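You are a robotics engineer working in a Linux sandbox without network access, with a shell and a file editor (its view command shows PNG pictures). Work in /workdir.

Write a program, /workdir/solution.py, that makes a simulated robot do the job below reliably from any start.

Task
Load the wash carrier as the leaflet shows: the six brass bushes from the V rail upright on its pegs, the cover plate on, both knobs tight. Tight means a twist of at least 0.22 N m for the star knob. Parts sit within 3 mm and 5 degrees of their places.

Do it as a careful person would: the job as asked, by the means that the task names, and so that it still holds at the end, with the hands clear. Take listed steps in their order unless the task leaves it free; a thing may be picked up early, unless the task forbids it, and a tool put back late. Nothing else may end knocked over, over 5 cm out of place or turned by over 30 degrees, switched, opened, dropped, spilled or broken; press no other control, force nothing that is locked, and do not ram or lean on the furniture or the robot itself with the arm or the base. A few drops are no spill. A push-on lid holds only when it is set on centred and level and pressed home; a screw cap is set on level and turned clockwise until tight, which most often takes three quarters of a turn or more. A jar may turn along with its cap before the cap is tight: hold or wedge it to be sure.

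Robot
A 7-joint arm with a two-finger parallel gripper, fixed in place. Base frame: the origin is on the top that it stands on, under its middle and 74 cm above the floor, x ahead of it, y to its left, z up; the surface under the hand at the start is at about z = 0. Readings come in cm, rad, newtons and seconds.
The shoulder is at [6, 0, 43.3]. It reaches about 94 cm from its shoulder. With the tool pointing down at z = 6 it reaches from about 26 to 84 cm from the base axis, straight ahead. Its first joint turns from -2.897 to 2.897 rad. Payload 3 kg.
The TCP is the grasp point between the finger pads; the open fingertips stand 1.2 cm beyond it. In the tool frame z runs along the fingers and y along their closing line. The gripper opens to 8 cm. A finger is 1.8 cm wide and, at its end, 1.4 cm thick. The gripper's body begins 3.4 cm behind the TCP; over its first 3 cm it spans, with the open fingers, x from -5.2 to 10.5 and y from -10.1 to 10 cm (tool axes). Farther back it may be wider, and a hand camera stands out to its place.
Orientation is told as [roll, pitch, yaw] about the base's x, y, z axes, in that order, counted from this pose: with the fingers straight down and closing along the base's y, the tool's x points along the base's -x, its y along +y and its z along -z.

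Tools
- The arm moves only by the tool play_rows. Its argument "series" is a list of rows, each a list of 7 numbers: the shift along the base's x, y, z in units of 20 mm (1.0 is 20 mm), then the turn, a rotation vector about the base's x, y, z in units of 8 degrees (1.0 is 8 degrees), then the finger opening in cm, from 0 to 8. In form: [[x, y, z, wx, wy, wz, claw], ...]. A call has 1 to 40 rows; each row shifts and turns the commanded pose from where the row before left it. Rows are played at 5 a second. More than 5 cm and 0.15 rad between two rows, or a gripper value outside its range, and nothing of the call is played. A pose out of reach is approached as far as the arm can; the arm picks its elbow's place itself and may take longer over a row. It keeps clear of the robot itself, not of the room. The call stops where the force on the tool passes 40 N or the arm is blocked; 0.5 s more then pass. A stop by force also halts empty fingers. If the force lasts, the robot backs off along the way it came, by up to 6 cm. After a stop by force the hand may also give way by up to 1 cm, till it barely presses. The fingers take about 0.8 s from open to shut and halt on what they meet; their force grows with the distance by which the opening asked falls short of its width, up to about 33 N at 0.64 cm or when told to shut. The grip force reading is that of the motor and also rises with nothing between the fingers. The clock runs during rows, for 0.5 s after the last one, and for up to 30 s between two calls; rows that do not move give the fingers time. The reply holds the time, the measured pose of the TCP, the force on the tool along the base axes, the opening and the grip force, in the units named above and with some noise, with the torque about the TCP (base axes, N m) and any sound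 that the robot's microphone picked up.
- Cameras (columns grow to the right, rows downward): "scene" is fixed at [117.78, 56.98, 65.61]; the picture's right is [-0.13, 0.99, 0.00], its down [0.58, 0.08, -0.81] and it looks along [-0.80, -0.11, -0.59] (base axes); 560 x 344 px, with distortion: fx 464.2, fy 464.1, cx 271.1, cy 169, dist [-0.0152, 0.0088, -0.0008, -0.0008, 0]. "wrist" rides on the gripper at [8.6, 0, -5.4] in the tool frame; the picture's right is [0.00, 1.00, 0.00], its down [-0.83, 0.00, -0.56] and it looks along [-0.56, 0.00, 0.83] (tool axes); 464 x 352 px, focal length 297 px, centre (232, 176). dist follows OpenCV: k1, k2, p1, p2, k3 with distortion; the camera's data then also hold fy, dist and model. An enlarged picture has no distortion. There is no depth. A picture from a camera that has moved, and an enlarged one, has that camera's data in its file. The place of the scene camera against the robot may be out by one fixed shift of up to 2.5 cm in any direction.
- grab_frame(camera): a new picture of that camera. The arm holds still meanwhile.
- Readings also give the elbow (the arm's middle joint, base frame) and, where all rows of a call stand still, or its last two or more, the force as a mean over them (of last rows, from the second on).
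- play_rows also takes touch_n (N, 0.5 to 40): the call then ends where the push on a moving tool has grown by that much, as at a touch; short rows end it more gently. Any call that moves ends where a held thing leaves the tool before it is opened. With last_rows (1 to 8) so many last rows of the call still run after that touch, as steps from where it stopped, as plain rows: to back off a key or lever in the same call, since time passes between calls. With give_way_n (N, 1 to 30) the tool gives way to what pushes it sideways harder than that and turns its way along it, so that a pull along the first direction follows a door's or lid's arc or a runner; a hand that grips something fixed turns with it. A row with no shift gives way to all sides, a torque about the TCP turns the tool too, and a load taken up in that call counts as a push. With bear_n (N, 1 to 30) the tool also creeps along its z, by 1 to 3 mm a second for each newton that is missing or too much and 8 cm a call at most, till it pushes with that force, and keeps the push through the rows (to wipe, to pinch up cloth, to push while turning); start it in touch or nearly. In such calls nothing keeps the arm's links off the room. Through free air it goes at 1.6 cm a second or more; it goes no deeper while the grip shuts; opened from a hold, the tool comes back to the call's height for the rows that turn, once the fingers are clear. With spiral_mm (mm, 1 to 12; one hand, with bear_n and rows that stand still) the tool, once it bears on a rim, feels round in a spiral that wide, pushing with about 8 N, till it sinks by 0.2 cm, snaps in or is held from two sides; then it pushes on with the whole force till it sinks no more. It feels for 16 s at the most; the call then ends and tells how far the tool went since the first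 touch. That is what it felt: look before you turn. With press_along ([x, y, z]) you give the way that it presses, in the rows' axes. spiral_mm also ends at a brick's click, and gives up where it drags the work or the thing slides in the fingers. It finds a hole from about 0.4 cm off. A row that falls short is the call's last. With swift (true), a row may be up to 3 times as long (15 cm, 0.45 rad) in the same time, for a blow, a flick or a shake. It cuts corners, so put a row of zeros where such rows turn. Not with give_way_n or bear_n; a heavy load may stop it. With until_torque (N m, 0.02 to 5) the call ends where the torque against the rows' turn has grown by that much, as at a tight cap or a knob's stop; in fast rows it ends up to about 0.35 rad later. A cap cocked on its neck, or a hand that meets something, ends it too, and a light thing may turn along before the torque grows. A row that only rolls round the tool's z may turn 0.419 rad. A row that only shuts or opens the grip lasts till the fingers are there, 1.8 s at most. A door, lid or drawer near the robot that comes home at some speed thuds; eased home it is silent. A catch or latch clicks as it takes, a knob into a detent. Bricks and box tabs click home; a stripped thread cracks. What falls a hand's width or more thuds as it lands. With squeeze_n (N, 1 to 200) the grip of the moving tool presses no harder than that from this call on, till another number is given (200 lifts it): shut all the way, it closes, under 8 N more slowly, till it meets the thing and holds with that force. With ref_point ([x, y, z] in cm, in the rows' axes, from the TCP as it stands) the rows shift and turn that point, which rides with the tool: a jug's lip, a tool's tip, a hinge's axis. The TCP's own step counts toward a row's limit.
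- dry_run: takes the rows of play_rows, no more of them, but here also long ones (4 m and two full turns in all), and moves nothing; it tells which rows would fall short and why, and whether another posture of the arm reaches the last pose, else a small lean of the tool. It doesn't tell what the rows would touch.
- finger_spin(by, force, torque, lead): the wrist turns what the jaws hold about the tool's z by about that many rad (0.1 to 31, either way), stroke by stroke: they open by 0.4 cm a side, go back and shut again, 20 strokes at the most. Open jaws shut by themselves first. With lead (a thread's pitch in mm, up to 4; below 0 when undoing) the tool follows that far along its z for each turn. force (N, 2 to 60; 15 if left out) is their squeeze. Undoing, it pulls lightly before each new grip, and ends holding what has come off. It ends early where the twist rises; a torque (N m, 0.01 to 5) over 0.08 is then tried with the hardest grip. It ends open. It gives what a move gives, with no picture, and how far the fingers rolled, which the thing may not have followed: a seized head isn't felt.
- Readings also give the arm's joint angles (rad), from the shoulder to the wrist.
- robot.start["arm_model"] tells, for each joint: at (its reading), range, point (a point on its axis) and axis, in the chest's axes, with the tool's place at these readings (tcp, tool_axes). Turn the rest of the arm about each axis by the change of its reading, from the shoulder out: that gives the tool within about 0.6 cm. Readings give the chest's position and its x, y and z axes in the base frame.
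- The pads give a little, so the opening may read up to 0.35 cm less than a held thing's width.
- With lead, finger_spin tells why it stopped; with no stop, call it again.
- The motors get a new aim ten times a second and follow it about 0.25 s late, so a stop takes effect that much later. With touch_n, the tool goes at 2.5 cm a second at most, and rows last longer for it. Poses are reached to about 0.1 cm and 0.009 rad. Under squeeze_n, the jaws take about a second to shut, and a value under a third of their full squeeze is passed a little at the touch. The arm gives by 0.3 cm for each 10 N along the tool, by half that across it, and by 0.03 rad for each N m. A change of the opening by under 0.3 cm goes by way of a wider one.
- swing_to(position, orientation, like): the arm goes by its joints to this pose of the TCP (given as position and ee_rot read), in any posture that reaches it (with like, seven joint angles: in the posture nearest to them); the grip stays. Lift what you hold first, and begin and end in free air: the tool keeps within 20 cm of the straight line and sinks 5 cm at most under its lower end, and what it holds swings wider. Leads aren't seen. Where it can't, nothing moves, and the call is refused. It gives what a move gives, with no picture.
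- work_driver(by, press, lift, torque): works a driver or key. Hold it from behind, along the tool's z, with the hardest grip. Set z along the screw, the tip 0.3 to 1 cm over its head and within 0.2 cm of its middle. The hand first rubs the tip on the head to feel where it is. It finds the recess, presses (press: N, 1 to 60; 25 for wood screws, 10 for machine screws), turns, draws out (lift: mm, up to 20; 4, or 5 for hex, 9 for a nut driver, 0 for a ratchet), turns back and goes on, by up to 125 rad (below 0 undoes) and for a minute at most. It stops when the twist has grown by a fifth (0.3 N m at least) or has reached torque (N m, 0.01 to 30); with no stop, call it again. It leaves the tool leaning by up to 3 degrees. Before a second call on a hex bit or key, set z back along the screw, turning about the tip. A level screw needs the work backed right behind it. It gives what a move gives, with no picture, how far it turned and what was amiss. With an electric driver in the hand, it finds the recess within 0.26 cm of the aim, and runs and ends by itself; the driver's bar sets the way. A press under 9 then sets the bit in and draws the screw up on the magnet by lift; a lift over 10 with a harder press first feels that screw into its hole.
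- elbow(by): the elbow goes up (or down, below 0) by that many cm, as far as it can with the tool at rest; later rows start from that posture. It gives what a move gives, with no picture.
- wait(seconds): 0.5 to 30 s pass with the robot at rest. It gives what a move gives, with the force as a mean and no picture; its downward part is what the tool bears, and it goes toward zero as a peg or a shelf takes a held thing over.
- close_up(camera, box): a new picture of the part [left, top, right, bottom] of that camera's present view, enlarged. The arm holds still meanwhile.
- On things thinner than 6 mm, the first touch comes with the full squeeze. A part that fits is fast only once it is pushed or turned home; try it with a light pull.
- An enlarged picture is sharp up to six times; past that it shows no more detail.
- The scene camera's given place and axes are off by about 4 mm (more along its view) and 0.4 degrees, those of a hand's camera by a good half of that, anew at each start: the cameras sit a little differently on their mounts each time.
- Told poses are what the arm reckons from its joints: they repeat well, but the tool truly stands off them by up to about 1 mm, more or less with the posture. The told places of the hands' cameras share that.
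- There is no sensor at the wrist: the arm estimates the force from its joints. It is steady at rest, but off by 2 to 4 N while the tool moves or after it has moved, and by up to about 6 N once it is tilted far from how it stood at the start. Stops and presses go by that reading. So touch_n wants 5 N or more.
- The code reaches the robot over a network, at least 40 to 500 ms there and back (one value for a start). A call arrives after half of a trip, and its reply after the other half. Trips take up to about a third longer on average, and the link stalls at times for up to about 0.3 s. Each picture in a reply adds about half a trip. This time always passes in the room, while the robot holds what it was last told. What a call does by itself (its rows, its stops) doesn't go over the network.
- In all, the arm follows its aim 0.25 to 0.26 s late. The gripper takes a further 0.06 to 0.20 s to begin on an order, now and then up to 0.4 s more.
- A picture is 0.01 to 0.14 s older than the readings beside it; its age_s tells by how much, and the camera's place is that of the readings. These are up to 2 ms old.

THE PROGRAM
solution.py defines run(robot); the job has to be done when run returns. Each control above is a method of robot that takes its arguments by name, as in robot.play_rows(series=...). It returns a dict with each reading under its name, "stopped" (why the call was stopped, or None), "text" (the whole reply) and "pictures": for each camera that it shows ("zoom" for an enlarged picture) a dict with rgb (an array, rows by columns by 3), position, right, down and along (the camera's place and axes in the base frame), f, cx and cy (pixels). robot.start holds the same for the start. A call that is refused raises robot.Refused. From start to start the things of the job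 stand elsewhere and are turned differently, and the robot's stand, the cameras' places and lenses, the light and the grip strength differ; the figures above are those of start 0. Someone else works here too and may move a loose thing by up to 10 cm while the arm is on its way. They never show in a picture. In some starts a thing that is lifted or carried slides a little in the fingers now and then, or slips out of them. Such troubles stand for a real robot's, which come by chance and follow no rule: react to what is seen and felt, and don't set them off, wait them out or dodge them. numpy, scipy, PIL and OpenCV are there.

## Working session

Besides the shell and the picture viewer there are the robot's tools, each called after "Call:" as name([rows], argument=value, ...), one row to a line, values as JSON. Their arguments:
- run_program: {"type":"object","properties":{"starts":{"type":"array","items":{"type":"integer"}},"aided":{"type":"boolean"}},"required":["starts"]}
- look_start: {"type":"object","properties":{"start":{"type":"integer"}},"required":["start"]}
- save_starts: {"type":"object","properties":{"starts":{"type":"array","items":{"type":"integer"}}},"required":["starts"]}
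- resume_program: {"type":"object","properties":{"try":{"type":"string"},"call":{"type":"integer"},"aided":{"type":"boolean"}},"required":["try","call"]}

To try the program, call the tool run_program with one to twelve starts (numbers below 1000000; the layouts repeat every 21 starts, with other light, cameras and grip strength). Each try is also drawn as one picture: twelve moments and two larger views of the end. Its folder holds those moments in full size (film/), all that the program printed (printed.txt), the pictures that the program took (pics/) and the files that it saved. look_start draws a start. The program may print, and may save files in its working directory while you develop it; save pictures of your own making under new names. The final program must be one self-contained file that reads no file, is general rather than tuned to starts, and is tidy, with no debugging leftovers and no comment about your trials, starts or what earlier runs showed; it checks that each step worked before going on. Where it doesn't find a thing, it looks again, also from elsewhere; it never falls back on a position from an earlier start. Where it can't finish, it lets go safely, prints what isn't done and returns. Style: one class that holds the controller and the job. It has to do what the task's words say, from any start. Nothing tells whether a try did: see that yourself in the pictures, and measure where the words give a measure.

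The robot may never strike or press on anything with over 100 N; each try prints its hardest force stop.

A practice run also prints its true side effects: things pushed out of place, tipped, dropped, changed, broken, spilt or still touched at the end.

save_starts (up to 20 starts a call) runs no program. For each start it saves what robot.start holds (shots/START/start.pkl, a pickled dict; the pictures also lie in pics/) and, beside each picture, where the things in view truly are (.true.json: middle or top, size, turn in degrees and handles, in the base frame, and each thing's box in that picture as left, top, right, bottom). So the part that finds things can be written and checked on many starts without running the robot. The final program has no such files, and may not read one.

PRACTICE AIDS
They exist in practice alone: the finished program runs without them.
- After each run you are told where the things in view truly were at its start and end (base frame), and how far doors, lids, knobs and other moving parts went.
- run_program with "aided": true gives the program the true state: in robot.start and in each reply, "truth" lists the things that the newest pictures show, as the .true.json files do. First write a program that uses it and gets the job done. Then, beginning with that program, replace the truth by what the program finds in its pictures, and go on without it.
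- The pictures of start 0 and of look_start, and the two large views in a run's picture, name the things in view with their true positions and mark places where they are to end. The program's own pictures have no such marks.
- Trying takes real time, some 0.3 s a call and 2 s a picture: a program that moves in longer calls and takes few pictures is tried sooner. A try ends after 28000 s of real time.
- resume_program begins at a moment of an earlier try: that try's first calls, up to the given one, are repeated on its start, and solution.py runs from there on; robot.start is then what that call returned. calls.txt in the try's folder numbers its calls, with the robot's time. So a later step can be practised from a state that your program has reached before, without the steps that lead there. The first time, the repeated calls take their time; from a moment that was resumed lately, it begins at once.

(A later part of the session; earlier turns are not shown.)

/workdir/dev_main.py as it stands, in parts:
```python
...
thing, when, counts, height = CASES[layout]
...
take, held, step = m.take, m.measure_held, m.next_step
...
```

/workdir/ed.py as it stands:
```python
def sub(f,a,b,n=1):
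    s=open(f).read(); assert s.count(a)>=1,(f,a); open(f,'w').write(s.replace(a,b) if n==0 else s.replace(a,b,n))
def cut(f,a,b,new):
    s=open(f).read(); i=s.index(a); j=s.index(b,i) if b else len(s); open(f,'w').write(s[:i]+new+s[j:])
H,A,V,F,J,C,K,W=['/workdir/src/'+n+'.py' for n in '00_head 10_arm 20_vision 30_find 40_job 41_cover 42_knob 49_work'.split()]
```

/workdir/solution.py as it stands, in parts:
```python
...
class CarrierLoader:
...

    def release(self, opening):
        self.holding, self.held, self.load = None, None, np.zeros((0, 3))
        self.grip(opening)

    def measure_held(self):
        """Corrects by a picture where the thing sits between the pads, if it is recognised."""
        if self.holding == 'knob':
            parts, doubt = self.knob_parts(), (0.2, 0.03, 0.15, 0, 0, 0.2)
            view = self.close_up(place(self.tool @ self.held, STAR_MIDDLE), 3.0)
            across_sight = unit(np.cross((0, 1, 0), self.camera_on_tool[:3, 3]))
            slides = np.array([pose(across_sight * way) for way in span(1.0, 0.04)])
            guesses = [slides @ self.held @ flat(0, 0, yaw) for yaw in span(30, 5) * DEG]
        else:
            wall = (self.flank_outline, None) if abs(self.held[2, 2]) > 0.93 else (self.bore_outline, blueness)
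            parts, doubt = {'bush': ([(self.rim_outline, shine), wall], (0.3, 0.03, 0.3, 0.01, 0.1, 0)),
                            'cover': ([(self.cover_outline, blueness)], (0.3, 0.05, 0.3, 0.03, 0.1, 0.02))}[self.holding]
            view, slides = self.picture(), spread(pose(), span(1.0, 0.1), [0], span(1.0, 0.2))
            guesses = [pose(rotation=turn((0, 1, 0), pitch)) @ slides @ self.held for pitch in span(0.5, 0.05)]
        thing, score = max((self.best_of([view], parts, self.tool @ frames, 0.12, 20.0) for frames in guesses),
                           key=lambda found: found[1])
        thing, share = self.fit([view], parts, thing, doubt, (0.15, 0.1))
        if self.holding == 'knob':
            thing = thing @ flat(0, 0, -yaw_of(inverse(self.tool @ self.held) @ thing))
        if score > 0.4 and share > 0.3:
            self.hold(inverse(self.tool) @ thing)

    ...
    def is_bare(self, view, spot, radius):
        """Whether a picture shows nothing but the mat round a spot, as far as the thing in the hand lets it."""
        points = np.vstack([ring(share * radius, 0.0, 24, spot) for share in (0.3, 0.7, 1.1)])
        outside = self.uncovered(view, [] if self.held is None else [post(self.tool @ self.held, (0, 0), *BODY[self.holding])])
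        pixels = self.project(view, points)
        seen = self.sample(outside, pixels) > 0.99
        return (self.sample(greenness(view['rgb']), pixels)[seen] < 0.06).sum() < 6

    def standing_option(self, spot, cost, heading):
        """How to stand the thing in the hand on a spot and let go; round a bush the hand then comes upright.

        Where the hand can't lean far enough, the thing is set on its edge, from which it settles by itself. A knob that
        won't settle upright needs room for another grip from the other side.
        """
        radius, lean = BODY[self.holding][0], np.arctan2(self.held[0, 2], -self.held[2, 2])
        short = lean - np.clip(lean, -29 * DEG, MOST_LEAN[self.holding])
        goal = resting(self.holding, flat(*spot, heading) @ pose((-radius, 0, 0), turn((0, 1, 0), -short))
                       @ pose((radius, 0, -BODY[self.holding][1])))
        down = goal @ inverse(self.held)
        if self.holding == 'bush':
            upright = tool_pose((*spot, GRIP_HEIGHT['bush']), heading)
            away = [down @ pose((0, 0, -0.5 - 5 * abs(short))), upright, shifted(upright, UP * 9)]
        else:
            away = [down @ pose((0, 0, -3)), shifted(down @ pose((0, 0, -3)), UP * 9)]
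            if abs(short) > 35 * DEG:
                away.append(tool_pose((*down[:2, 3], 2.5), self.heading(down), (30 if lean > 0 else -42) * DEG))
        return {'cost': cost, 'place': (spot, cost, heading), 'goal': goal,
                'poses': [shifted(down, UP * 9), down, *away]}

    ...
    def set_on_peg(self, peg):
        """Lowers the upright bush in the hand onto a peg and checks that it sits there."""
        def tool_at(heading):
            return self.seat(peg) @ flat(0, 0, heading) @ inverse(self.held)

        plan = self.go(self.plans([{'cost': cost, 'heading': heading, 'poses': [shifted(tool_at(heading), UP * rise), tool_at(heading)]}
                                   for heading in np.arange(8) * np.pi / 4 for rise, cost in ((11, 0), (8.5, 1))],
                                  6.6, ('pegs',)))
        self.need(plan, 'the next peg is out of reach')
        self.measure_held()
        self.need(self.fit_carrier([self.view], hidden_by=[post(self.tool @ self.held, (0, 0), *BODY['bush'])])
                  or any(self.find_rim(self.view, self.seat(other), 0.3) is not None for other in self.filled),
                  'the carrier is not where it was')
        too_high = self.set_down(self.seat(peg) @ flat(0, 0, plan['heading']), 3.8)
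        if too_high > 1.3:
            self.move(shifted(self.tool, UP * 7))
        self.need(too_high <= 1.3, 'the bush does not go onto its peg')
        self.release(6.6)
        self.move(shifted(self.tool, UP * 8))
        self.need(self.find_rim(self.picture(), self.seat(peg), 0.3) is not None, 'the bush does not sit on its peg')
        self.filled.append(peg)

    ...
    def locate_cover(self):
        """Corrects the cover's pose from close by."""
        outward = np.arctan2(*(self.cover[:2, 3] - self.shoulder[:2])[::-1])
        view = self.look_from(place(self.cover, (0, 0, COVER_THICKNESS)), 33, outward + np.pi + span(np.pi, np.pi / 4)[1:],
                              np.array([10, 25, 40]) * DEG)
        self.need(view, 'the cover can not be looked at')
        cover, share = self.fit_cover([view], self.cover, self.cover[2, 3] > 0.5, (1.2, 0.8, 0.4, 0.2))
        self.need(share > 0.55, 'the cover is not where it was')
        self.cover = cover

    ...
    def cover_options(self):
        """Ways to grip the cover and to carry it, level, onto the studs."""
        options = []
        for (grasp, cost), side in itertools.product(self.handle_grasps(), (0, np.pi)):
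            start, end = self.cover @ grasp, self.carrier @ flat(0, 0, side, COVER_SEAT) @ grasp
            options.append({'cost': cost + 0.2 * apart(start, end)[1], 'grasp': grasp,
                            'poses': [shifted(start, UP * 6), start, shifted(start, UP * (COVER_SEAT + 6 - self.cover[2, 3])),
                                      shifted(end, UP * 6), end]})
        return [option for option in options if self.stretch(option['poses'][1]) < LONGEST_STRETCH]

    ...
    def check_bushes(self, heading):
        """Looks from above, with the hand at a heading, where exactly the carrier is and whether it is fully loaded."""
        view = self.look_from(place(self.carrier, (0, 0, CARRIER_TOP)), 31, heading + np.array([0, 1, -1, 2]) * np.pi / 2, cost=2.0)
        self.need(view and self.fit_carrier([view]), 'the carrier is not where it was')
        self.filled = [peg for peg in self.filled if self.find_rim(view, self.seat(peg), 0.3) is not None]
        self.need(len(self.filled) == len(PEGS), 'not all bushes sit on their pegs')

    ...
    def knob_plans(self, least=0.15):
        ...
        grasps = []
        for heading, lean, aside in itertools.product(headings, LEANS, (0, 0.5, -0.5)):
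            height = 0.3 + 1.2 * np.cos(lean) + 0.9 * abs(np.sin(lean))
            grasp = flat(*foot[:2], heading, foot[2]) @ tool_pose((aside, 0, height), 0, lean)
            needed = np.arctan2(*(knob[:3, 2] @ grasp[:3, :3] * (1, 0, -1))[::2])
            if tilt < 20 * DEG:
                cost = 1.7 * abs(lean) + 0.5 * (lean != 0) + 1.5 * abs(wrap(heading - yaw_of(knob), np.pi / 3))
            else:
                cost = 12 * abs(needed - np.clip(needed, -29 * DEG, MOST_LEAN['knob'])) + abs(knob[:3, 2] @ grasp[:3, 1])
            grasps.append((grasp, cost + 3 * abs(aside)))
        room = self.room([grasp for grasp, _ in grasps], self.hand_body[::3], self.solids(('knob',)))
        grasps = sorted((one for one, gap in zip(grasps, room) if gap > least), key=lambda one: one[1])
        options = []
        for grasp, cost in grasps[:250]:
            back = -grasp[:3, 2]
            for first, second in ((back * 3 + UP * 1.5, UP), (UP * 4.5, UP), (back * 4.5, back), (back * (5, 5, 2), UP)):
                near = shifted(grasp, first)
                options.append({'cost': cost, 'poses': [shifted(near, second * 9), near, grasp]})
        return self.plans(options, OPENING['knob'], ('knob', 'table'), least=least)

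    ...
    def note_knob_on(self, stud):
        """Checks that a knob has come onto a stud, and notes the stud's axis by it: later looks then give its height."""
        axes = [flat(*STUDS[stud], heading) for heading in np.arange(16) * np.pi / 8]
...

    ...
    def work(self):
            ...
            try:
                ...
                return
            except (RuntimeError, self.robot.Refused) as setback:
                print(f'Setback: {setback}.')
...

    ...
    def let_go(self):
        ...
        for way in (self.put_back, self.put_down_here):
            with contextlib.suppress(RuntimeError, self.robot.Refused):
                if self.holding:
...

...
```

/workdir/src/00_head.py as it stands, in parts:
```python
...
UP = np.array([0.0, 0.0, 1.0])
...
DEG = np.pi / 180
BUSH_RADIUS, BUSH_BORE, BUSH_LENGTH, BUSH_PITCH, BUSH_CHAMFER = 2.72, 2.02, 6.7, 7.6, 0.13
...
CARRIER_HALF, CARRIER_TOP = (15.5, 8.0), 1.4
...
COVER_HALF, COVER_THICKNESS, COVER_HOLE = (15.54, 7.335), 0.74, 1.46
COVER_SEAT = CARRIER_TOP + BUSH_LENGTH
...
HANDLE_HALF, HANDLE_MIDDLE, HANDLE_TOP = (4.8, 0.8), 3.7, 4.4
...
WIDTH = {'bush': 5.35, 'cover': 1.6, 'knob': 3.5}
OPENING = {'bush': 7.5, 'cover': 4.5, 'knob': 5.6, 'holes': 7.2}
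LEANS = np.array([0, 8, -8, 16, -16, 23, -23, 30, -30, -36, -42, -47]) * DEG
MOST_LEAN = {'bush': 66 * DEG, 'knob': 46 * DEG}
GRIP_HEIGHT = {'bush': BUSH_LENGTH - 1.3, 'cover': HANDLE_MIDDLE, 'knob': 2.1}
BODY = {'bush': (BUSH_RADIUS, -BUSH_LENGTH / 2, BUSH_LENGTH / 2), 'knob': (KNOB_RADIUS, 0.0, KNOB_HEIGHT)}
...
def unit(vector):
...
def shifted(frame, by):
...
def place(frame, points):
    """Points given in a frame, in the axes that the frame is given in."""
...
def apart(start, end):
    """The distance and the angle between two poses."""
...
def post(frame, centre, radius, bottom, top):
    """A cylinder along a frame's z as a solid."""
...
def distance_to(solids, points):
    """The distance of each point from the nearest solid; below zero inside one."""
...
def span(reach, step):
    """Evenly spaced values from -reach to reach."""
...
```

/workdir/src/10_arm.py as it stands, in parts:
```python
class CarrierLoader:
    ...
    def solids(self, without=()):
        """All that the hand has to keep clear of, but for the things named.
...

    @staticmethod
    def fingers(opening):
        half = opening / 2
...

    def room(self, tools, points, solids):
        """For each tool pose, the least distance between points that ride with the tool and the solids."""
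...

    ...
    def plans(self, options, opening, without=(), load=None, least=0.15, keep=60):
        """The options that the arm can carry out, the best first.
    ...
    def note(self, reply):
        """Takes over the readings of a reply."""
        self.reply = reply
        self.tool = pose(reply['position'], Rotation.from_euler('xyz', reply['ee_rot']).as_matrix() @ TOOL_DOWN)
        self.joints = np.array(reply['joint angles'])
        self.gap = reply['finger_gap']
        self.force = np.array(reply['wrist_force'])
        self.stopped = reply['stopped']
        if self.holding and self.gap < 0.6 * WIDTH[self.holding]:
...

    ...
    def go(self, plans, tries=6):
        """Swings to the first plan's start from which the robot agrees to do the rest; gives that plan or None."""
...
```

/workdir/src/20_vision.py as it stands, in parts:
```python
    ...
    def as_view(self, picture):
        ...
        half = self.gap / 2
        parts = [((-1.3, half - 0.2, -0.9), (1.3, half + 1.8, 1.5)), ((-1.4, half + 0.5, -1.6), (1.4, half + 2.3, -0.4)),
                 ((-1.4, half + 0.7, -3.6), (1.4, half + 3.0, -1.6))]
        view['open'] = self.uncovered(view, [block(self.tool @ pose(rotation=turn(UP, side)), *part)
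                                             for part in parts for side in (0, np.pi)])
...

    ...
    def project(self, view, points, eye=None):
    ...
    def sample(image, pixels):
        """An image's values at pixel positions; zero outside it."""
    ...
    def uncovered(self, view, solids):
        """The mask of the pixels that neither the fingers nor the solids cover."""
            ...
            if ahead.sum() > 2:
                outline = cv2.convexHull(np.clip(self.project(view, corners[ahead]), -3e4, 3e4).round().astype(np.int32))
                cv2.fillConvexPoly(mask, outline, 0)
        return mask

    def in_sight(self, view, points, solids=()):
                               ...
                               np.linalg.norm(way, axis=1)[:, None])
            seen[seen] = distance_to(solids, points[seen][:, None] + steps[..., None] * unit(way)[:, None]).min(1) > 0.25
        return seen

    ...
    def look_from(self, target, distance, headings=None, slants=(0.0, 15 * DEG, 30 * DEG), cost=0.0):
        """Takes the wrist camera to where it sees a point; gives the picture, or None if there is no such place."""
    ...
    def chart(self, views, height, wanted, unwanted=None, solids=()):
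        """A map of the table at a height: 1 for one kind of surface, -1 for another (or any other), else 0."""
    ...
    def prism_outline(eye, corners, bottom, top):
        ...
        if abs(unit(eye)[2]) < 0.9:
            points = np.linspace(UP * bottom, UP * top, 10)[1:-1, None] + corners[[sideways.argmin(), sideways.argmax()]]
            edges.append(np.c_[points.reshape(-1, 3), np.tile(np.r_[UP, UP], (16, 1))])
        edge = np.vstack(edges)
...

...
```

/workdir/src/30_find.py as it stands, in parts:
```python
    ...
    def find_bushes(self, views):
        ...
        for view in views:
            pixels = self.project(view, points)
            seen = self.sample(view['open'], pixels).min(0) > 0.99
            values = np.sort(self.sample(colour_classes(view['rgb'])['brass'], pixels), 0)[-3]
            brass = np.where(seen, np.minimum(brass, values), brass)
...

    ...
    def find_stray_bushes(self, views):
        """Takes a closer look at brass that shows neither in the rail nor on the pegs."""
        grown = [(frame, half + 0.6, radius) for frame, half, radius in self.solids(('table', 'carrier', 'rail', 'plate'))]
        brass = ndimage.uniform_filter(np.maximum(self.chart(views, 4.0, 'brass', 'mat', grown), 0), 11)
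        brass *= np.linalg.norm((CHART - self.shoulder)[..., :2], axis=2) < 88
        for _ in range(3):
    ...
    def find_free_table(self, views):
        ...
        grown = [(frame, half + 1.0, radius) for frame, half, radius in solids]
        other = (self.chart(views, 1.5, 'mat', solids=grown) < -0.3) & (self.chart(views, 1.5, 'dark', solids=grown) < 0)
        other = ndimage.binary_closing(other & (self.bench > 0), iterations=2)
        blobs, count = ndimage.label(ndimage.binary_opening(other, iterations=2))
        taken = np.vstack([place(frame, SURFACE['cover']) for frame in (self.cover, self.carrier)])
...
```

```bash
cd /workdir && cat > tmp/e3.py <<'E'
from ed import *
sub(A,"        self.reply = reply\n","")
sub(A,"        self.force = np.array(reply['wrist_force'])\n","")
sub(A,"    def room(self, tools, points, solids):","    @staticmethod\n    def room(tools, points, solids):")
sub(V,"""        parts = [((-1.3, half - 0.2, -0.9), (1.3, half + 1.8, 1.5)), ((-1.4, half + 0.5, -1.6), (1.4, half + 2.3, -0.4)),
""","""        parts = [((-1.3, half - 0.2, -0.9), (1.3, half + 1.8, 1.5)),
                 ((-1.4, half + 0.5, -1.6), (1.4, half + 2.3, -0.4)),
""")
sub(V,"""                outline = cv2.convexHull(np.clip(self.project(view, corners[ahead]), -3e4, 3e4).round().astype(np.int32))
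                cv2.fillConvexPoly(mask, outline, 0)
""","""                pixels = np.clip(self.project(view, corners[ahead]), -3e4, 3e4).round().astype(np.int32)
                cv2.fillConvexPoly(mask, cv2.convexHull(pixels), 0)
""")
sub(V,"""            seen[seen] = distance_to(solids, points[seen][:, None] + steps[..., None] * unit(way)[:, None]).min(1) > 0.25
""","""            rays = points[seen][:, None] + steps[..., None] * unit(way)[:, None]
            seen[seen] = distance_to(solids, rays).min(1) > 0.25
""")
sub(V,"""            points = np.linspace(UP * bottom, UP * top, 10)[1:-1, None] + corners[[sideways.argmin(), sideways.argmax()]]
""","""            outermost = corners[[sideways.argmin(), sideways.argmax()]]
            points = np.linspace(UP * bottom, UP * top, 10)[1:-1, None] + outermost
""")
sub(F,"""        grown = [(frame, half + 0.6, radius) for frame, half, radius in self.solids(('table', 'carrier', 'rail', 'plate'))]
""","""        grown = [(frame, half + 0.6, radius)
                 for frame, half, radius in self.solids(('table', 'carrier', 'rail', 'plate'))]
""")
sub(F,"""        other = (self.chart(views, 1.5, 'mat', solids=grown) < -0.3) & (self.chart(views, 1.5, 'dark', solids=grown) < 0)
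        other = ndimage.binary_closing(other & (self.bench > 0), iterations=2)
""","""        mat, dark = (self.chart(views, 1.5, kind, solids=grown) for kind in ('mat', 'dark'))
        other = ndimage.binary_closing((mat < -0.3) & (dark < 0) & (self.bench > 0), iterations=2)
""")
sub(J,"""            wall = (self.flank_outline, None) if abs(self.held[2, 2]) > 0.93 else (self.bore_outline, blueness)
            parts, doubt = {'bush': ([(self.rim_outline, shine), wall], (0.3, 0.03, 0.3, 0.01, 0.1, 0)),
                            'cover': ([(self.cover_outline, blueness)], (0.3, 0.05, 0.3, 0.03, 0.1, 0.02))}[self.holding]
""","""            if self.holding == 'bush':
                wall = (self.flank_outline, None) if abs(self.held[2, 2]) > 0.93 else (self.bore_outline, blueness)
                parts, doubt = [(self.rim_outline, shine), wall], (0.3, 0.03, 0.3, 0.01, 0.1, 0)
            else:
                parts, doubt = [(self.cover_outline, blueness)], (0.3, 0.05, 0.3, 0.03, 0.1, 0.02)
""")
sub(J,"""        outside = self.uncovered(view, [] if self.held is None else [post(self.tool @ self.held, (0, 0), *BODY[self.holding])])
        pixels = self.project(view, points)
        seen = self.sample(outside, pixels) > 0.99
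""","""        pixels = self.project(view, points)
        seen = self.sample(self.uncovered(view, [self.held_solid()]), pixels) > 0.99
""")
sub(J,"""    def release(self, opening):""","""    def held_solid(self):
        return post(self.tool @ self.held, (0, 0), *BODY[self.holding])

    def release(self, opening):""")
sub(J,"hidden_by=[post(self.tool @ self.held, (0, 0), *BODY['bush'])])","hidden_by=[self.held_solid()])")
sub(J,"""        plan = self.go(self.plans([{'cost': cost, 'heading': heading, 'poses': [shifted(tool_at(heading), UP * rise), tool_at(heading)]}
                                   for heading in np.arange(8) * np.pi / 4 for rise, cost in ((11, 0), (8.5, 1))],
                                  6.6, ('pegs',)))
""","""        options = [{'cost': cost, 'heading': heading, 'poses': [shifted(tool_at(heading), UP * rise), tool_at(heading)]}
                   for heading in np.arange(8) * np.pi / 4 for rise, cost in ((11, 0), (8.5, 1))]
        plan = self.go(self.plans(options, OPENING['peg'], ('pegs',)))
""")
sub(J,"self.release(6.6)","self.release(OPENING['peg'])")
sub(H,"OPENING = {'bush': 7.5, ","OPENING = {'bush': 7.5, 'peg': 6.6, ")
sub(H,"GRIP_HEIGHT = {'bush': BUSH_LENGTH - 1.3, 'cover': HANDLE_MIDDLE, 'knob': 2.1}","GRIP_HEIGHT = {'bush': BUSH_LENGTH - 1.3, 'knob': 2.1}")
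sub(C,"""        view = self.look_from(place(self.cover, (0, 0, COVER_THICKNESS)), 33, outward + np.pi + span(np.pi, np.pi / 4)[1:],
                              np.array([10, 25, 40]) * DEG)
""","""        view = self.look_from(place(self.cover, (0, 0, COVER_THICKNESS)), 33,
                              outward + np.pi + span(np.pi, np.pi / 4)[1:], np.array([10, 25, 40]) * DEG)
""")
sub(C,"""            options.append({'cost': cost + 0.2 * apart(start, end)[1], 'grasp': grasp,
                            'poses': [shifted(start, UP * 6), start, shifted(start, UP * (COVER_SEAT + 6 - self.cover[2, 3])),
                                      shifted(end, UP * 6), end]})
""","""            lifted = shifted(start, UP * (COVER_SEAT + 6 - self.cover[2, 3]))
            options.append({'cost': cost + 0.2 * apart(start, end)[1], 'grasp': grasp,
                            'poses': [shifted(start, UP * 6), start, lifted, shifted(end, UP * 6), end]})
""")
sub(C,"""        view = self.look_from(place(self.carrier, (0, 0, CARRIER_TOP)), 31, heading + np.array([0, 1, -1, 2]) * np.pi / 2, cost=2.0)
""","""        headings = heading + np.array([0, 1, -1, 2]) * np.pi / 2
        view = self.look_from(place(self.carrier, (0, 0, CARRIER_TOP)), 31, headings, cost=2.0)
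""")
sub(K,"""                cost = 12 * abs(needed - np.clip(needed, -29 * DEG, MOST_LEAN['knob'])) + abs(knob[:3, 2] @ grasp[:3, 1])
""","""                short = needed - np.clip(needed, -29 * DEG, MOST_LEAN['knob'])
                cost = 12 * abs(short) + abs(knob[:3, 2] @ grasp[:3, 1])
""")
sub(K,"""            for first, second in ((back * 3 + UP * 1.5, UP), (UP * 4.5, UP), (back * 4.5, back), (back * (5, 5, 2), UP)):
""","""            ways_out = (back * 3 + UP * 1.5, UP), (UP * 4.5, UP), (back * 4.5, back), (back * (5, 5, 2), UP)
            for first, second in ways_out:
""")
sub(K,'''"""Checks that a knob has come onto a stud, and notes the stud's axis by it: later looks then give its height."""''','''"""Checks that a knob is on a stud, and notes the stud's axis by it: later looks then give its height."""''')
sub(W,"except (RuntimeError, self.robot.Refused) as setback:","except (RuntimeError, ValueError, self.robot.Refused) as setback:")
sub(W,"contextlib.suppress(RuntimeError, self.robot.Refused)","contextlib.suppress(RuntimeError, ValueError, self.robot.Refused)")
E
python tmp/e3.py; grep -n "GRIP_HEIGHT\[" src/*.py | cut -c1-140; grep -n "is_bare" src/*.py; awk 'length>120{print FILENAME": "FNR": "$0}' src/[0-9]*.py
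cat > final.sh <<'E'
cd /workdir; sh build.sh src/00_head.py src/10_arm.py src/20_vision.py src/30_find.py src/4*.py src/90_run.py
E
sh final.sh; tail -8 solution.py; grep -n "open(\|pickle\|truth" solution.py; wc -l solution.py
```

```text
src/40_job.py:83:            upright = tool_pose((*spot, GRIP_HEIGHT['bush']), heading)
src/40_job.py:136:        grasp = tool_pose(bush[:3, 3] + UP * (GRIP_HEIGHT['bush'] - BUSH_LENGTH / 2), self.heading(self.tool))
src/40_job.py:180:        top = self.bushes[0][:3, 3] + UP * (GRIP_HEIGHT['bush'] - BUSH_LENGTH / 2)
src/42_knob.py:152:        stroke = [tool_pose((0, 0, KNOB_SEAT + GRIP_HEIGHT['knob'] + rise), heading)
src/42_knob.py:179:        self.need(self.lower(tool_pose(place(knob, UP * GRIP_HEIGHT['knob']), self.heading(self.tool)), 3.5) < 0.4,
src/40_job.py:64:    def is_bare(self, view, spot, radius):
src/40_job.py:106:            if not self.is_bare(self.view if name == 'bush' else self.picture(), spot, radius):

    def put_down_here(self):
        self.move(shifted(self.tool, -UP * (place(self.tool, self.load)[:, 2].min() + 0.2)), speed=2.5, touch_n=TOUCH)
        self.release(OPENING[self.holding])


def run(robot):
    CarrierLoader(robot).work()
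1881 solution.py
```

Call:
run_program(starts=[41,42,43,44,45,46,47,48,49,50,51,52], aided=false)

```text
start 41: the program ran to its end; ended at 582 s after 280 calls; force stops 0; side effects: none; picture: runs/031_start41/film.png
truly, at the start (base frame, cm): wash carrier middle [42.7, 39.4, 5.2], turned 46.0 degrees; brass bush middle [9.9, 31.1, 5.9], turned 135.0 degrees; brass bush middle [15.3, 36.5, 5.9], turned 135.0 degrees; brass bush middle [20.6, 41.9, 5.9], turned 135.0 degrees; brass bush middle [26.0, 47.2, 5.9], turned 135.0 degrees; brass bush middle [31.4, 52.6, 5.9], turned 135.0 degrees; brass bush middle [36.8, 58.0, 5.9], turned 135.0 degrees; blue cover plate middle [60.4, 64.9, 2.2], turned 157.0 degrees; star knob middle [29.3, 16.7, 1.1], turned -72.0 degrees
truly, at the end (base frame, cm): wash carrier middle [42.7, 39.4, 5.2], turned 46.0 degrees; brass bush middle [51.7, 42.7, 4.8], turned 91.0 degrees; brass bush middle [45.8, 36.4, 4.8], turned -178.0 degrees; brass bush middle [39.9, 30.3, 4.8], turned 139.0 degrees; brass bush middle [45.5, 48.5, 4.8], turned -173.0 degrees; brass bush middle [39.6, 42.3, 4.8], turned -178.0 degrees; brass bush middle [33.7, 36.1, 4.8], turned 136.0 degrees; blue cover plate middle [57.2, 58.6, 2.2], turned 143.0 degrees; star knob middle [29.3, 16.7, 1.1], turned -72.0 degrees; star knob middle [18.1, 11.5, 1.1], turned 10.0 degrees
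Setback: there is no room to slide the cover nearer.
Setback: there is no room to slide the cover nearer.
Setback: there is no room to slide the cover nearer.
Setback: there is no room to slide the cover nearer.
Setback: there is no room to slide the cover nearer.
Setback: there is no room to slide the cover nearer.
Setback: there is no room to slide the cover nearer.
Setback: there is no room to slide the cover nearer.
Not done: 0 bushes to load, the cover to put on, 2 knobs to put on, the knobs to tighten.

start 42: the program ran to its end; ended at 754 s after 368 calls; force stops 0; side effects: none; picture: runs/031_start42/film.png
truly, at the start (base frame, cm): wash carrier middle [42.3, 37.1, 5.2], turned 31.0 degrees; brass bush middle [9.9, 31.1, 5.9], turned 135.0 degrees; brass bush middle [15.3, 36.5, 5.9], turned 135.0 degrees; brass bush middle [20.6, 41.9, 5.9], turned 135.0 degrees; brass bush middle [26.0, 47.2, 5.9], turned 135.0 degrees; brass bush middle [31.4, 52.6, 5.9], turned 135.0 degrees; brass bush middle [36.8, 58.0, 5.9], turned 135.0 degrees; blue cover plate middle [55.2, 67.1, 2.2], turned 129.0 degrees; star knob middle [27.8, 17.9, 1.1], turned 103.0 degrees; star knob middle [21.0, 23.1, 1.1], turned 85.0 degrees
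truly, at the end (base frame, cm): wash carrier middle [42.3, 37.0, 5.2], turned 31.0 degrees; brass bush middle [51.8, 37.8, 4.8], turned -103.0 degrees; brass bush middle [44.5, 33.4, 4.8], turned 166.0 degrees; brass bush middle [37.1, 29.0, 4.8], turned 126.0 degrees; brass bush middle [47.3, 45.1, 4.8], turned 121.0 degrees; brass bush middle [40.1, 40.7, 4.8], turned 167.0 degrees; brass bush middle [32.7, 36.3, 4.8], turned 122.0 degrees; blue cover plate middle [42.2, 37.0, 10.3], turned -148.0 degrees; star knob middle [30.5, 29.9, 10.6], turned 80.0 degrees; star knob middle [12.8, 21.6, 1.1], turned 75.0 degrees
Setback: the knob could not be gripped.
Setback: what looked like a knob is none, or has been moved.
Setback: what looked like a knob is none, or has been moved.
Setback: what looked like a knob is none, or has been moved.
Setback: what looked like a knob is none, or has been moved.
Setback: what looked like a knob is none, or has been moved.
Setback: what looked like a knob is none, or has been moved.
Setback: what looked like a knob is none, or has been moved.
Setback: what looked like a knob is none, or has been moved.
Not done: 0 bushes to load, 1 knobs to put on, the knobs to tighten.

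start 43: the program ran to its end; ended at 1053 s after 390 calls; force stops 0; side effects: none; picture: runs/031_start43/film.png
truly, at the start (base frame, cm): wash carrier middle [23.4, -43.7, 5.2], turned -48.0 degrees; brass bush middle [24.0, -17.0, 5.9], turned 45.0 degrees; brass bush middle [29.4, -22.3, 5.9], turned 45.0 degrees; brass bush middle [34.8, -27.7, 5.9], turned 45.0 degrees; brass bush middle [40.2, -33.1, 5.9], turned 45.0 degrees; brass bush middle [45.5, -38.5, 5.9], turned 45.0 degrees; brass bush middle [50.9, -43.8, 5.9], turned 45.0 degrees; blue cover plate middle [49.0, -66.7, 2.2], turned -53.0 degrees; star knob middle [27.2, -11.6, 1.1], turned 55.0 degrees; star knob middle [9.6, -21.7, 1.1], turned -121.0 degrees; leaflet middle [53.0, -15.6, 13.3], turned -39.0 degrees; work gloves middle [25.0, 16.2, 1.3], turned -37.0 degrees
truly, at the end (base frame, cm): wash carrier middle [23.3, -43.8, 5.2], turned -48.0 degrees; brass bush middle [25.9, -53.0, 4.8], turned 177.0 degrees; brass bush middle [20.2, -46.7, 4.8], turned 87.0 degrees; brass bush middle [14.4, -40.3, 4.8], turned 87.0 degrees; brass bush middle [32.3, -47.3, 4.8], turned -93.0 degrees; brass bush middle [26.6, -41.0, 4.8], turned 132.0 degrees; brass bush middle [20.8, -34.6, 4.8], turned 132.0 degrees; blue cover plate middle [23.4, -43.7, 10.3], turned -48.0 degrees; star knob middle [32.6, -54.0, 9.8], turned -129.0 degrees; star knob middle [14.1, -33.5, 9.8], turned -114.0 degrees; leaflet middle [53.0, -15.6, 13.3], turned -39.0 degrees
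Setback: the cover is not where it was.
Done: the bushes stand on their pegs, the cover is on and both knobs are tight.

start 44: the program ran to its end; ended at 1016 s after 395 calls; force stops 0; side effects: none; picture: runs/031_start44/film.png
truly, at the start (base frame, cm): wash carrier middle [47.4, -12.6, 5.2], turned -1.0 degrees; brass bush middle [29.0, 5.0, 5.9], turned 90.0 degrees; brass bush middle [36.6, 5.0, 5.9], turned 90.0 degrees; brass bush middle [44.2, 5.0, 5.9], turned 90.0 degrees; brass bush middle [51.8, 5.0, 5.9], turned 90.0 degrees; brass bush middle [59.4, 5.0, 5.9], turned 90.0 degrees; brass bush middle [67.0, 5.0, 5.9], turned 90.0 degrees; blue cover plate middle [90.4, 0.0, 2.2], turned -129.0 degrees; star knob middle [27.4, -4.5, 1.1], turned 132.0 degrees; star knob middle [16.1, -13.1, 1.1], turned -68.0 degrees
truly, at the end (base frame, cm): wash carrier middle [47.4, -12.6, 5.2], turned -1.0 degrees; brass bush middle [55.9, -17.1, 4.8], turned -136.0 degrees; brass bush middle [47.4, -16.9, 4.8], turned -136.0 degrees; brass bush middle [38.8, -16.8, 4.8], turned -86.0 degrees; brass bush middle [56.2, -8.5, 4.8], turned -46.0 degrees; brass bush middle [47.6, -8.4, 4.8], turned -46.0 degrees; brass bush middle [39.0, -8.2, 4.8], turned -91.0 degrees; blue cover plate middle [47.4, -12.7, 10.3], turned -1.0 degrees; star knob middle [61.2, -12.9, 9.8], turned 104.0 degrees; star knob middle [33.6, -12.3, 9.8], turned -46.0 degrees
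Done: the bushes stand on their pegs, the cover is on and both knobs are tight.

start 45: the program ran to its end; ended at 712 s after 361 calls; force stops 0; side effects: none; picture: runs/031_start45/film.png
truly, at the start (base frame, cm): wash carrier middle [47.0, -12.0, 5.2], turned 2.0 degrees; brass bush middle [29.0, 5.0, 5.9], turned 90.0 degrees; brass bush middle [36.6, 5.0, 5.9], turned 90.0 degrees; brass bush middle [44.2, 5.0, 5.9], turned 90.0 degrees; brass bush middle [51.8, 5.0, 5.9], turned 90.0 degrees; brass bush middle [59.4, 5.0, 5.9], turned 90.0 degrees; brass bush middle [67.0, 5.0, 5.9], turned 90.0 degrees; blue cover plate middle [87.9, -15.8, 2.2], turned -178.0 degrees; star knob middle [21.7, -15.2, 1.1], turned 77.0 degrees; star knob middle [22.6, -9.2, 1.1], turned -5.0 degrees; leaflet middle [48.7, 27.4, 13.3], turned -6.0 degrees
truly, at the end (base frame, cm): wash carrier middle [47.0, -12.0, 5.2], turned 2.0 degrees; brass bush middle [55.8, -16.0, 4.8], turned 48.0 degrees; brass bush middle [47.1, -16.2, 4.8], turned 47.0 degrees; brass bush middle [38.6, -16.6, 4.8], turned 95.0 degrees; brass bush middle [55.4, -7.5, 4.8], turned 138.0 degrees; brass bush middle [46.9, -7.7, 4.8], turned 47.0 degrees; brass bush middle [38.3, -8.0, 4.8], turned 92.0 degrees; blue cover plate middle [47.0, -12.0, 10.3], turned 2.0 degrees; star knob middle [22.0, -16.5, 1.4], turned 56.0 degrees; star knob middle [33.2, -12.6, 10.6], turned -35.0 degrees
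Setback: the knob slipped out of the fingers.
Setback: the next knob is out of reach.
Setback: the next knob is out of reach.
Setback: the next knob is out of reach.
Setback: the next knob is out of reach.
Setback: the next knob is out of reach.
Setback: the next knob is out of reach.
Setback: the next knob is out of reach.
Not done: 0 bushes to load, 1 knobs to put on, the knobs to tighten.

start 46: the program ran to its end; ended at 1195 s after 390 calls; force stops 0; side effects: none; picture: runs/031_start46/film.png
truly, at the start (base frame, cm): wash carrier middle [25.8, -42.7, 5.2], turned -32.0 degrees; brass bush middle [24.0, -17.0, 5.9], turned 45.0 degrees; brass bush middle [29.4, -22.3, 5.9], turned 45.0 degrees; brass bush middle [34.8, -27.7, 5.9], turned 45.0 degrees; brass bush middle [40.2, -33.1, 5.9], turned 45.0 degrees; brass bush middle [45.5, -38.5, 5.9], turned 45.0 degrees; brass bush middle [50.9, -43.8, 5.9], turned 45.0 degrees; blue cover plate middle [55.5, -68.0, 2.2], turned -136.0 degrees; star knob middle [2.8, -23.9, 1.1], turned -74.0 degrees; star knob middle [9.5, -28.6, 1.1], turned 127.0 degrees; leaflet middle [51.7, -11.4, 13.3], turned -47.0 degrees
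truly, at the end (base frame, cm): wash carrier middle [25.8, -42.7, 5.2], turned -32.0 degrees; brass bush middle [30.8, -51.0, 4.8], turned 13.0 degrees; brass bush middle [23.5, -46.4, 4.8], turned 13.0 degrees; brass bush middle [16.3, -41.7, 4.8], turned 58.0 degrees; brass bush middle [35.4, -43.7, 4.8], turned 103.0 degrees; brass bush middle [28.1, -39.2, 4.8], turned 13.0 degrees; brass bush middle [20.9, -34.6, 4.8], turned 58.0 degrees; blue cover plate middle [25.9, -42.7, 10.3], turned 148.0 degrees; star knob middle [37.5, -50.1, 9.8], turned -138.0 degrees; star knob middle [14.1, -35.4, 9.8], turned 134.0 degrees
Done: the bushes stand on their pegs, the cover is on and both knobs are tight.

start 47: the program ran to its end; ended at 1033 s after 398 calls; force stops 0; side effects: none; picture: runs/031_start47/film.png
truly, at the start (base frame, cm): wash carrier middle [33.9, -39.7, 5.2], turned 136.0 degrees; brass bush middle [31.1, -9.9, 5.9], turned 45.0 degrees; brass bush middle [36.5, -15.3, 5.9], turned 45.0 degrees; brass bush middle [41.9, -20.6, 5.9], turned 45.0 degrees; brass bush middle [47.2, -26.0, 5.9], turned 45.0 degrees; brass bush middle [52.6, -31.4, 5.9], turned 45.0 degrees; brass bush middle [58.0, -36.8, 5.9], turned 45.0 degrees; blue cover plate middle [59.6, -63.7, 2.2], turned 123.0 degrees; star knob middle [24.6, -2.1, 1.1], turned 13.0 degrees; star knob middle [15.4, -16.5, 1.1], turned 79.0 degrees
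truly, at the end (base frame, cm): wash carrier middle [33.9, -39.7, 5.2], turned 136.0 degrees; brass bush middle [37.0, -48.8, 4.8], turned -179.0 degrees; brass bush middle [30.9, -42.8, 4.8], turned -178.0 degrees; brass bush middle [24.7, -36.9, 4.8], turned -134.0 degrees; brass bush middle [43.1, -42.6, 4.8], turned 136.0 degrees; brass bush middle [36.9, -36.6, 4.8], turned 137.0 degrees; brass bush middle [30.6, -30.6, 4.8], turned -179.0 degrees; blue cover plate middle [33.9, -39.6, 10.3], turned -44.0 degrees; star knob middle [23.9, -30.2, 9.8], turned -122.0 degrees; star knob middle [43.9, -49.2, 9.8], turned 48.0 degrees; leaflet middle [58.8, -7.1, 13.3], turned -47.0 degrees
Done: the bushes stand on their pegs, the cover is on and both knobs are tight.

start 48: the program ran to its end; ended at 1135 s after 395 calls; force stops 0; side effects: none; picture: runs/031_start48/film.png
truly, at the start (base frame, cm): wash carrier middle [55.1, -12.3, 5.2], turned -16.0 degrees; brass bush middle [29.0, 5.0, 5.9], turned 90.0 degrees; brass bush middle [36.6, 5.0, 5.9], turned 90.0 degrees; brass bush middle [44.2, 5.0, 5.9], turned 90.0 degrees; brass bush middle [51.8, 5.0, 5.9], turned 90.0 degrees; brass bush middle [59.4, 5.0, 5.9], turned 90.0 degrees; brass bush middle [67.0, 5.0, 5.9], turned 90.0 degrees; blue cover plate middle [90.0, -7.6, 2.2], turned 1.0 degrees; star knob middle [32.7, -13.6, 1.1], turned -165.0 degrees; star knob middle [29.6, 14.9, 1.1], turned 111.0 degrees
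truly, at the end (base frame, cm): wash carrier middle [55.1, -12.3, 5.2], turned -16.0 degrees; brass bush middle [62.2, -18.8, 4.8], turned 29.0 degrees; brass bush middle [53.8, -16.4, 4.8], turned 119.0 degrees; brass bush middle [45.7, -14.0, 4.8], turned 79.0 degrees; brass bush middle [64.5, -10.5, 4.8], turned 124.0 degrees; brass bush middle [56.3, -8.2, 4.8], turned 120.0 degrees; brass bush middle [48.1, -5.7, 4.8], turned 74.0 degrees; blue cover plate middle [55.1, -12.3, 10.3], turned -16.0 degrees; star knob middle [68.3, -16.2, 9.8], turned 140.0 degrees; star knob middle [41.8, -8.5, 9.8], turned 62.0 degrees
Done: the bushes stand on their pegs, the cover is on and both knobs are tight.

start 49: the program ran to its end; ended at 1104 s after 431 calls; force stops 0; side effects: none; picture: runs/031_start49/film.png
truly, at the start (base frame, cm): wash carrier middle [48.1, -3.4, 5.2], turned 1.0 degrees; brass bush middle [29.0, 15.0, 5.9], turned 90.0 degrees; brass bush middle [36.6, 15.0, 5.9], turned 90.0 degrees; brass bush middle [44.2, 15.0, 5.9], turned 90.0 degrees; brass bush middle [51.8, 15.0, 5.9], turned 90.0 degrees; brass bush middle [59.4, 15.0, 5.9], turned 90.0 degrees; brass bush middle [67.0, 15.0, 5.9], turned 90.0 degrees; blue cover plate middle [91.2, 5.4, 2.2], turned -128.0 degrees; star knob middle [25.8, 5.1, 1.1], turned 165.0 degrees; star knob middle [27.5, -6.4, 1.1], turned 154.0 degrees; leaflet middle [49.7, 35.7, 13.3], turned -11.0 degrees
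truly, at the end (base frame, cm): wash carrier middle [48.0, -3.4, 5.2], turned 1.0 degrees; brass bush middle [56.8, -7.5, 4.8], turned 45.0 degrees; brass bush middle [48.2, -7.6, 4.8], turned 46.0 degrees; brass bush middle [39.5, -7.7, 4.8], turned 91.0 degrees; brass bush middle [56.6, 1.0, 4.8], turned -45.0 degrees; brass bush middle [48.0, 0.9, 4.8], turned -135.0 degrees; brass bush middle [39.4, 0.7, 4.8], turned -89.0 degrees; blue cover plate middle [48.0, -3.4, 10.3], turned 1.0 degrees; star knob middle [61.8, -3.1, 9.8], turned 175.0 degrees; star knob middle [34.2, -3.6, 9.8], turned -89.0 degrees; leaflet middle [49.7, 35.7, 13.3], turned -11.0 degrees
Done: the bushes stand on their pegs, the cover is on and both knobs are tight.

start 50: the program ran to its end; ended at 1140 s after 443 calls; force stops 0; side effects: none; picture: runs/031_start50/film.png
truly, at the start (base frame, cm): wash carrier middle [21.2, -49.1, 5.2], turned -50.0 degrees; brass bush middle [20.5, -20.5, 5.9], turned 45.0 degrees; brass bush middle [25.9, -25.9, 5.9], turned 45.0 degrees; brass bush middle [31.3, -31.3, 5.9], turned 45.0 degrees; brass bush middle [36.6, -36.6, 5.9], turned 45.0 degrees; brass bush middle [42.0, -42.0, 5.9], turned 45.0 degrees; brass bush middle [47.4, -47.4, 5.9], turned 45.0 degrees; blue cover plate middle [45.1, -73.8, 2.2], turned -49.0 degrees; star knob middle [5.2, -32.9, 1.1], turned 40.0 degrees; star knob middle [-2.5, -23.1, 1.1], turned 162.0 degrees
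truly, at the end (base frame, cm): wash carrier middle [21.2, -49.1, 5.2], turned -50.0 degrees; brass bush middle [23.4, -58.6, 4.8], turned 171.0 degrees; brass bush middle [17.9, -52.0, 4.8], turned 175.0 degrees; brass bush middle [12.4, -45.3, 4.8], turned -141.0 degrees; brass bush middle [30.0, -52.9, 4.8], turned 85.0 degrees; brass bush middle [24.4, -46.5, 4.8], turned 175.0 degrees; brass bush middle [19.0, -39.8, 4.8], turned 175.0 degrees; blue cover plate middle [21.2, -49.2, 10.3], turned -50.0 degrees; star knob middle [30.0, -59.8, 9.8], turned 8.0 degrees; star knob middle [12.4, -38.5, 9.8], turned 167.0 degrees
Setback: the cover slipped out of the fingers.
Setback: the knob could not be gripped.
Done: the bushes stand on their pegs, the cover is on and both knobs are tight.

start 51: the program ran to its end; ended at 1046 s after 382 calls; force stops 0; side effects: none; picture: runs/031_start51/film.png
truly, at the start (base frame, cm): wash carrier middle [27.3, -41.2, 5.2], turned -43.0 degrees; brass bush middle [27.6, -13.4, 5.9], turned 45.0 degrees; brass bush middle [33.0, -18.8, 5.9], turned 45.0 degrees; brass bush middle [38.3, -24.2, 5.9], turned 45.0 degrees; brass bush middle [43.7, -29.6, 5.9], turned 45.0 degrees; brass bush middle [49.1, -34.9, 5.9], turned 45.0 degrees; brass bush middle [54.4, -40.3, 5.9], turned 45.0 degrees; blue cover plate middle [54.9, -67.8, 2.2], turned 138.0 degrees; star knob middle [9.0, -28.9, 1.1], turned -171.0 degrees; star knob middle [30.8, -2.1, 1.1], turned -98.0 degrees; leaflet middle [55.7, -18.9, 13.3], turned -45.0 degrees; nail brush middle [83.1, -28.6, 1.7], turned 25.0 degrees
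truly, at the end (base frame, cm): wash carrier middle [27.3, -41.2, 5.2], turned -43.0 degrees; brass bush middle [30.8, -50.2, 4.8], turned 3.0 degrees; brass bush middle [24.4, -44.3, 4.8], turned -2.0 degrees; brass bush middle [18.2, -38.4, 4.8], turned 47.0 degrees; brass bush middle [36.5, -43.8, 4.8], turned 89.0 degrees; brass bush middle [30.3, -38.0, 4.8], turned 2.0 degrees; brass bush middle [23.9, -32.1, 4.8], turned 2.0 degrees; blue cover plate middle [27.2, -41.2, 10.3], turned 137.0 degrees; star knob middle [17.2, -31.8, 9.8], turned -155.0 degrees; star knob middle [37.5, -50.6, 9.8], turned -159.0 degrees
Done: the bushes stand on their pegs, the cover is on and both knobs are tight.

start 52: the program ran to its end; ended at 1015 s after 355 calls; force stops 0; side effects: none; picture: runs/031_start52/film.png
truly, at the start (base frame, cm): wash carrier middle [49.3, -10.4, 5.2], turned 1.0 degrees; brass bush middle [29.0, 5.0, 5.9], turned 90.0 degrees; brass bush middle [36.6, 5.0, 5.9], turned 90.0 degrees; brass bush middle [44.2, 5.0, 5.9], turned 90.0 degrees; brass bush middle [51.8, 5.0, 5.9], turned 90.0 degrees; brass bush middle [59.4, 5.0, 5.9], turned 90.0 degrees; brass bush middle [67.0, 5.0, 5.9], turned 90.0 degrees; blue cover plate middle [90.5, -2.8, 2.2], turned -18.0 degrees; star knob middle [22.7, -23.8, 1.1], turned -63.0 degrees; star knob middle [23.0, -12.3, 1.1], turned 52.0 degrees
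truly, at the end (base frame, cm): wash carrier middle [49.3, -10.4, 5.2], turned 1.0 degrees; brass bush middle [57.9, -14.5, 4.8], turned -134.0 degrees; brass bush middle [49.3, -14.6, 4.8], turned 46.0 degrees; brass bush middle [40.8, -14.7, 4.8], turned -85.0 degrees; brass bush middle [57.9, -6.0, 4.8], turned -44.0 degrees; brass bush middle [49.2, -6.0, 4.8], turned -44.0 degrees; brass bush middle [40.7, -6.2, 4.8], turned -90.0 degrees; blue cover plate middle [49.2, -10.3, 10.3], turned -179.0 degrees; star knob middle [63.1, -10.2, 9.8], turned -131.0 degrees; star knob middle [35.5, -10.5, 9.8], turned 61.0 degrees; leaflet middle [46.9, 22.0, 13.3], turned 6.0 degrees
Done: the bushes stand on their pegs, the cover is on and both knobs are tight.
```

View /workdir/runs/031_start41/film.png

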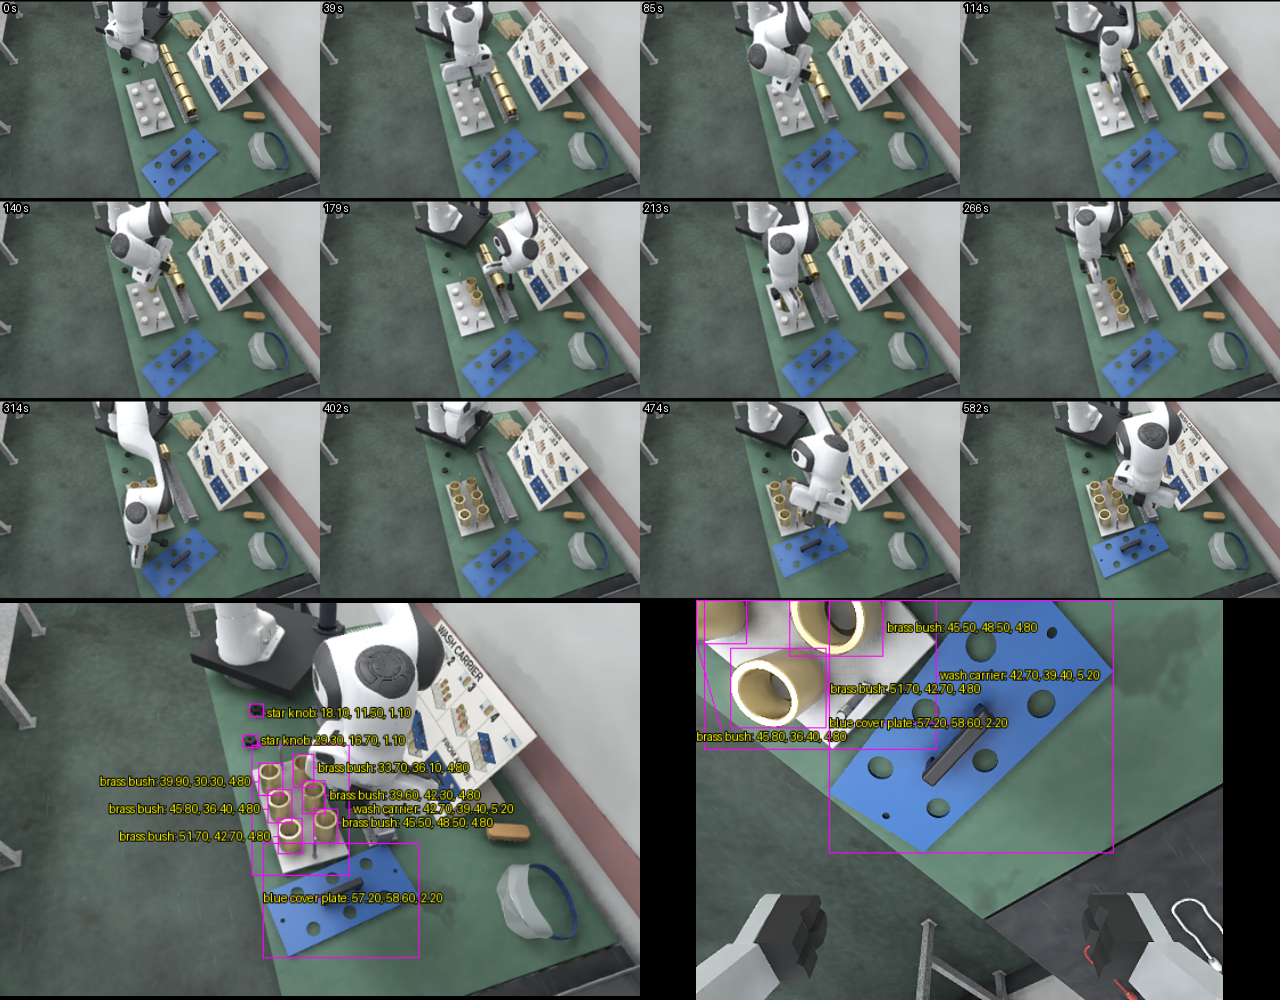

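```bash
cd /workdir; cp solution.py old/final_031.py; ls runs/031_start41 runs/031_start41/pics | head -40; ls runs/031_start41/pics | wc -l; tail -40 runs/031_start41/calls.txt | cut -c1-160
```

```text
runs/031_start41:
calls.txt
film
film.png
pics
printed.txt
solution.py

runs/031_start41/pics:
000_scene.json
000_scene.png
000_wrist.json
000_wrist.png
003_wrist.json
003_wrist.png
006_wrist.json
006_wrist.png
008_wrist.json
008_wrist.png
011_wrist.json
011_wrist.png
013_wrist.json
013_wrist.png
016_wrist.json
016_wrist.png
018_wrist.json
018_wrist.png
020_wrist.json
020_wrist.png
023_wrist.json
023_wrist.png
027_wrist.json
027_wrist.png
037_wrist.json
037_wrist.png
044_wrist.json
044_wrist.png
052_wrist.json
052_wrist.png
058_wrist.json
134
240 495.7 s swing_to
241 495.9 s grab_frame
242 498.2 s play_rows
243 500.8 s play_rows
244 503.1 s play_rows
245 507.0 s swing_to
246 507.2 s grab_frame
247 510.3 s swing_to
248 510.5 s grab_frame
249 516.0 s swing_to
250 516.2 s grab_frame
251 518.7 s play_rows
252 521.5 s play_rows
253 523.8 s play_rows
254 527.4 s swing_to
255 527.6 s grab_frame
256 530.8 s swing_to
257 531.0 s grab_frame
258 536.1 s swing_to
259 536.3 s grab_frame
260 538.7 s play_rows
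261 541.5 s play_rows
262 543.8 s play_rows
263 546.8 s swing_to
264 547.0 s grab_frame
265 550.1 s swing_to
266 550.3 s grab_frame
267 556.5 s swing_to
268 556.7 s grab_frame
269 559.2 s play_rows
270 562.0 s play_rows
271 564.3 s play_rows
272 567.1 s swing_to
273 567.2 s grab_frame
274 570.4 s swing_to
275 570.6 s grab_frame
276 577.0 s swing_to
277 577.2 s grab_frame
278 579.3 s play_rows
279 582.1 s play_rows
```

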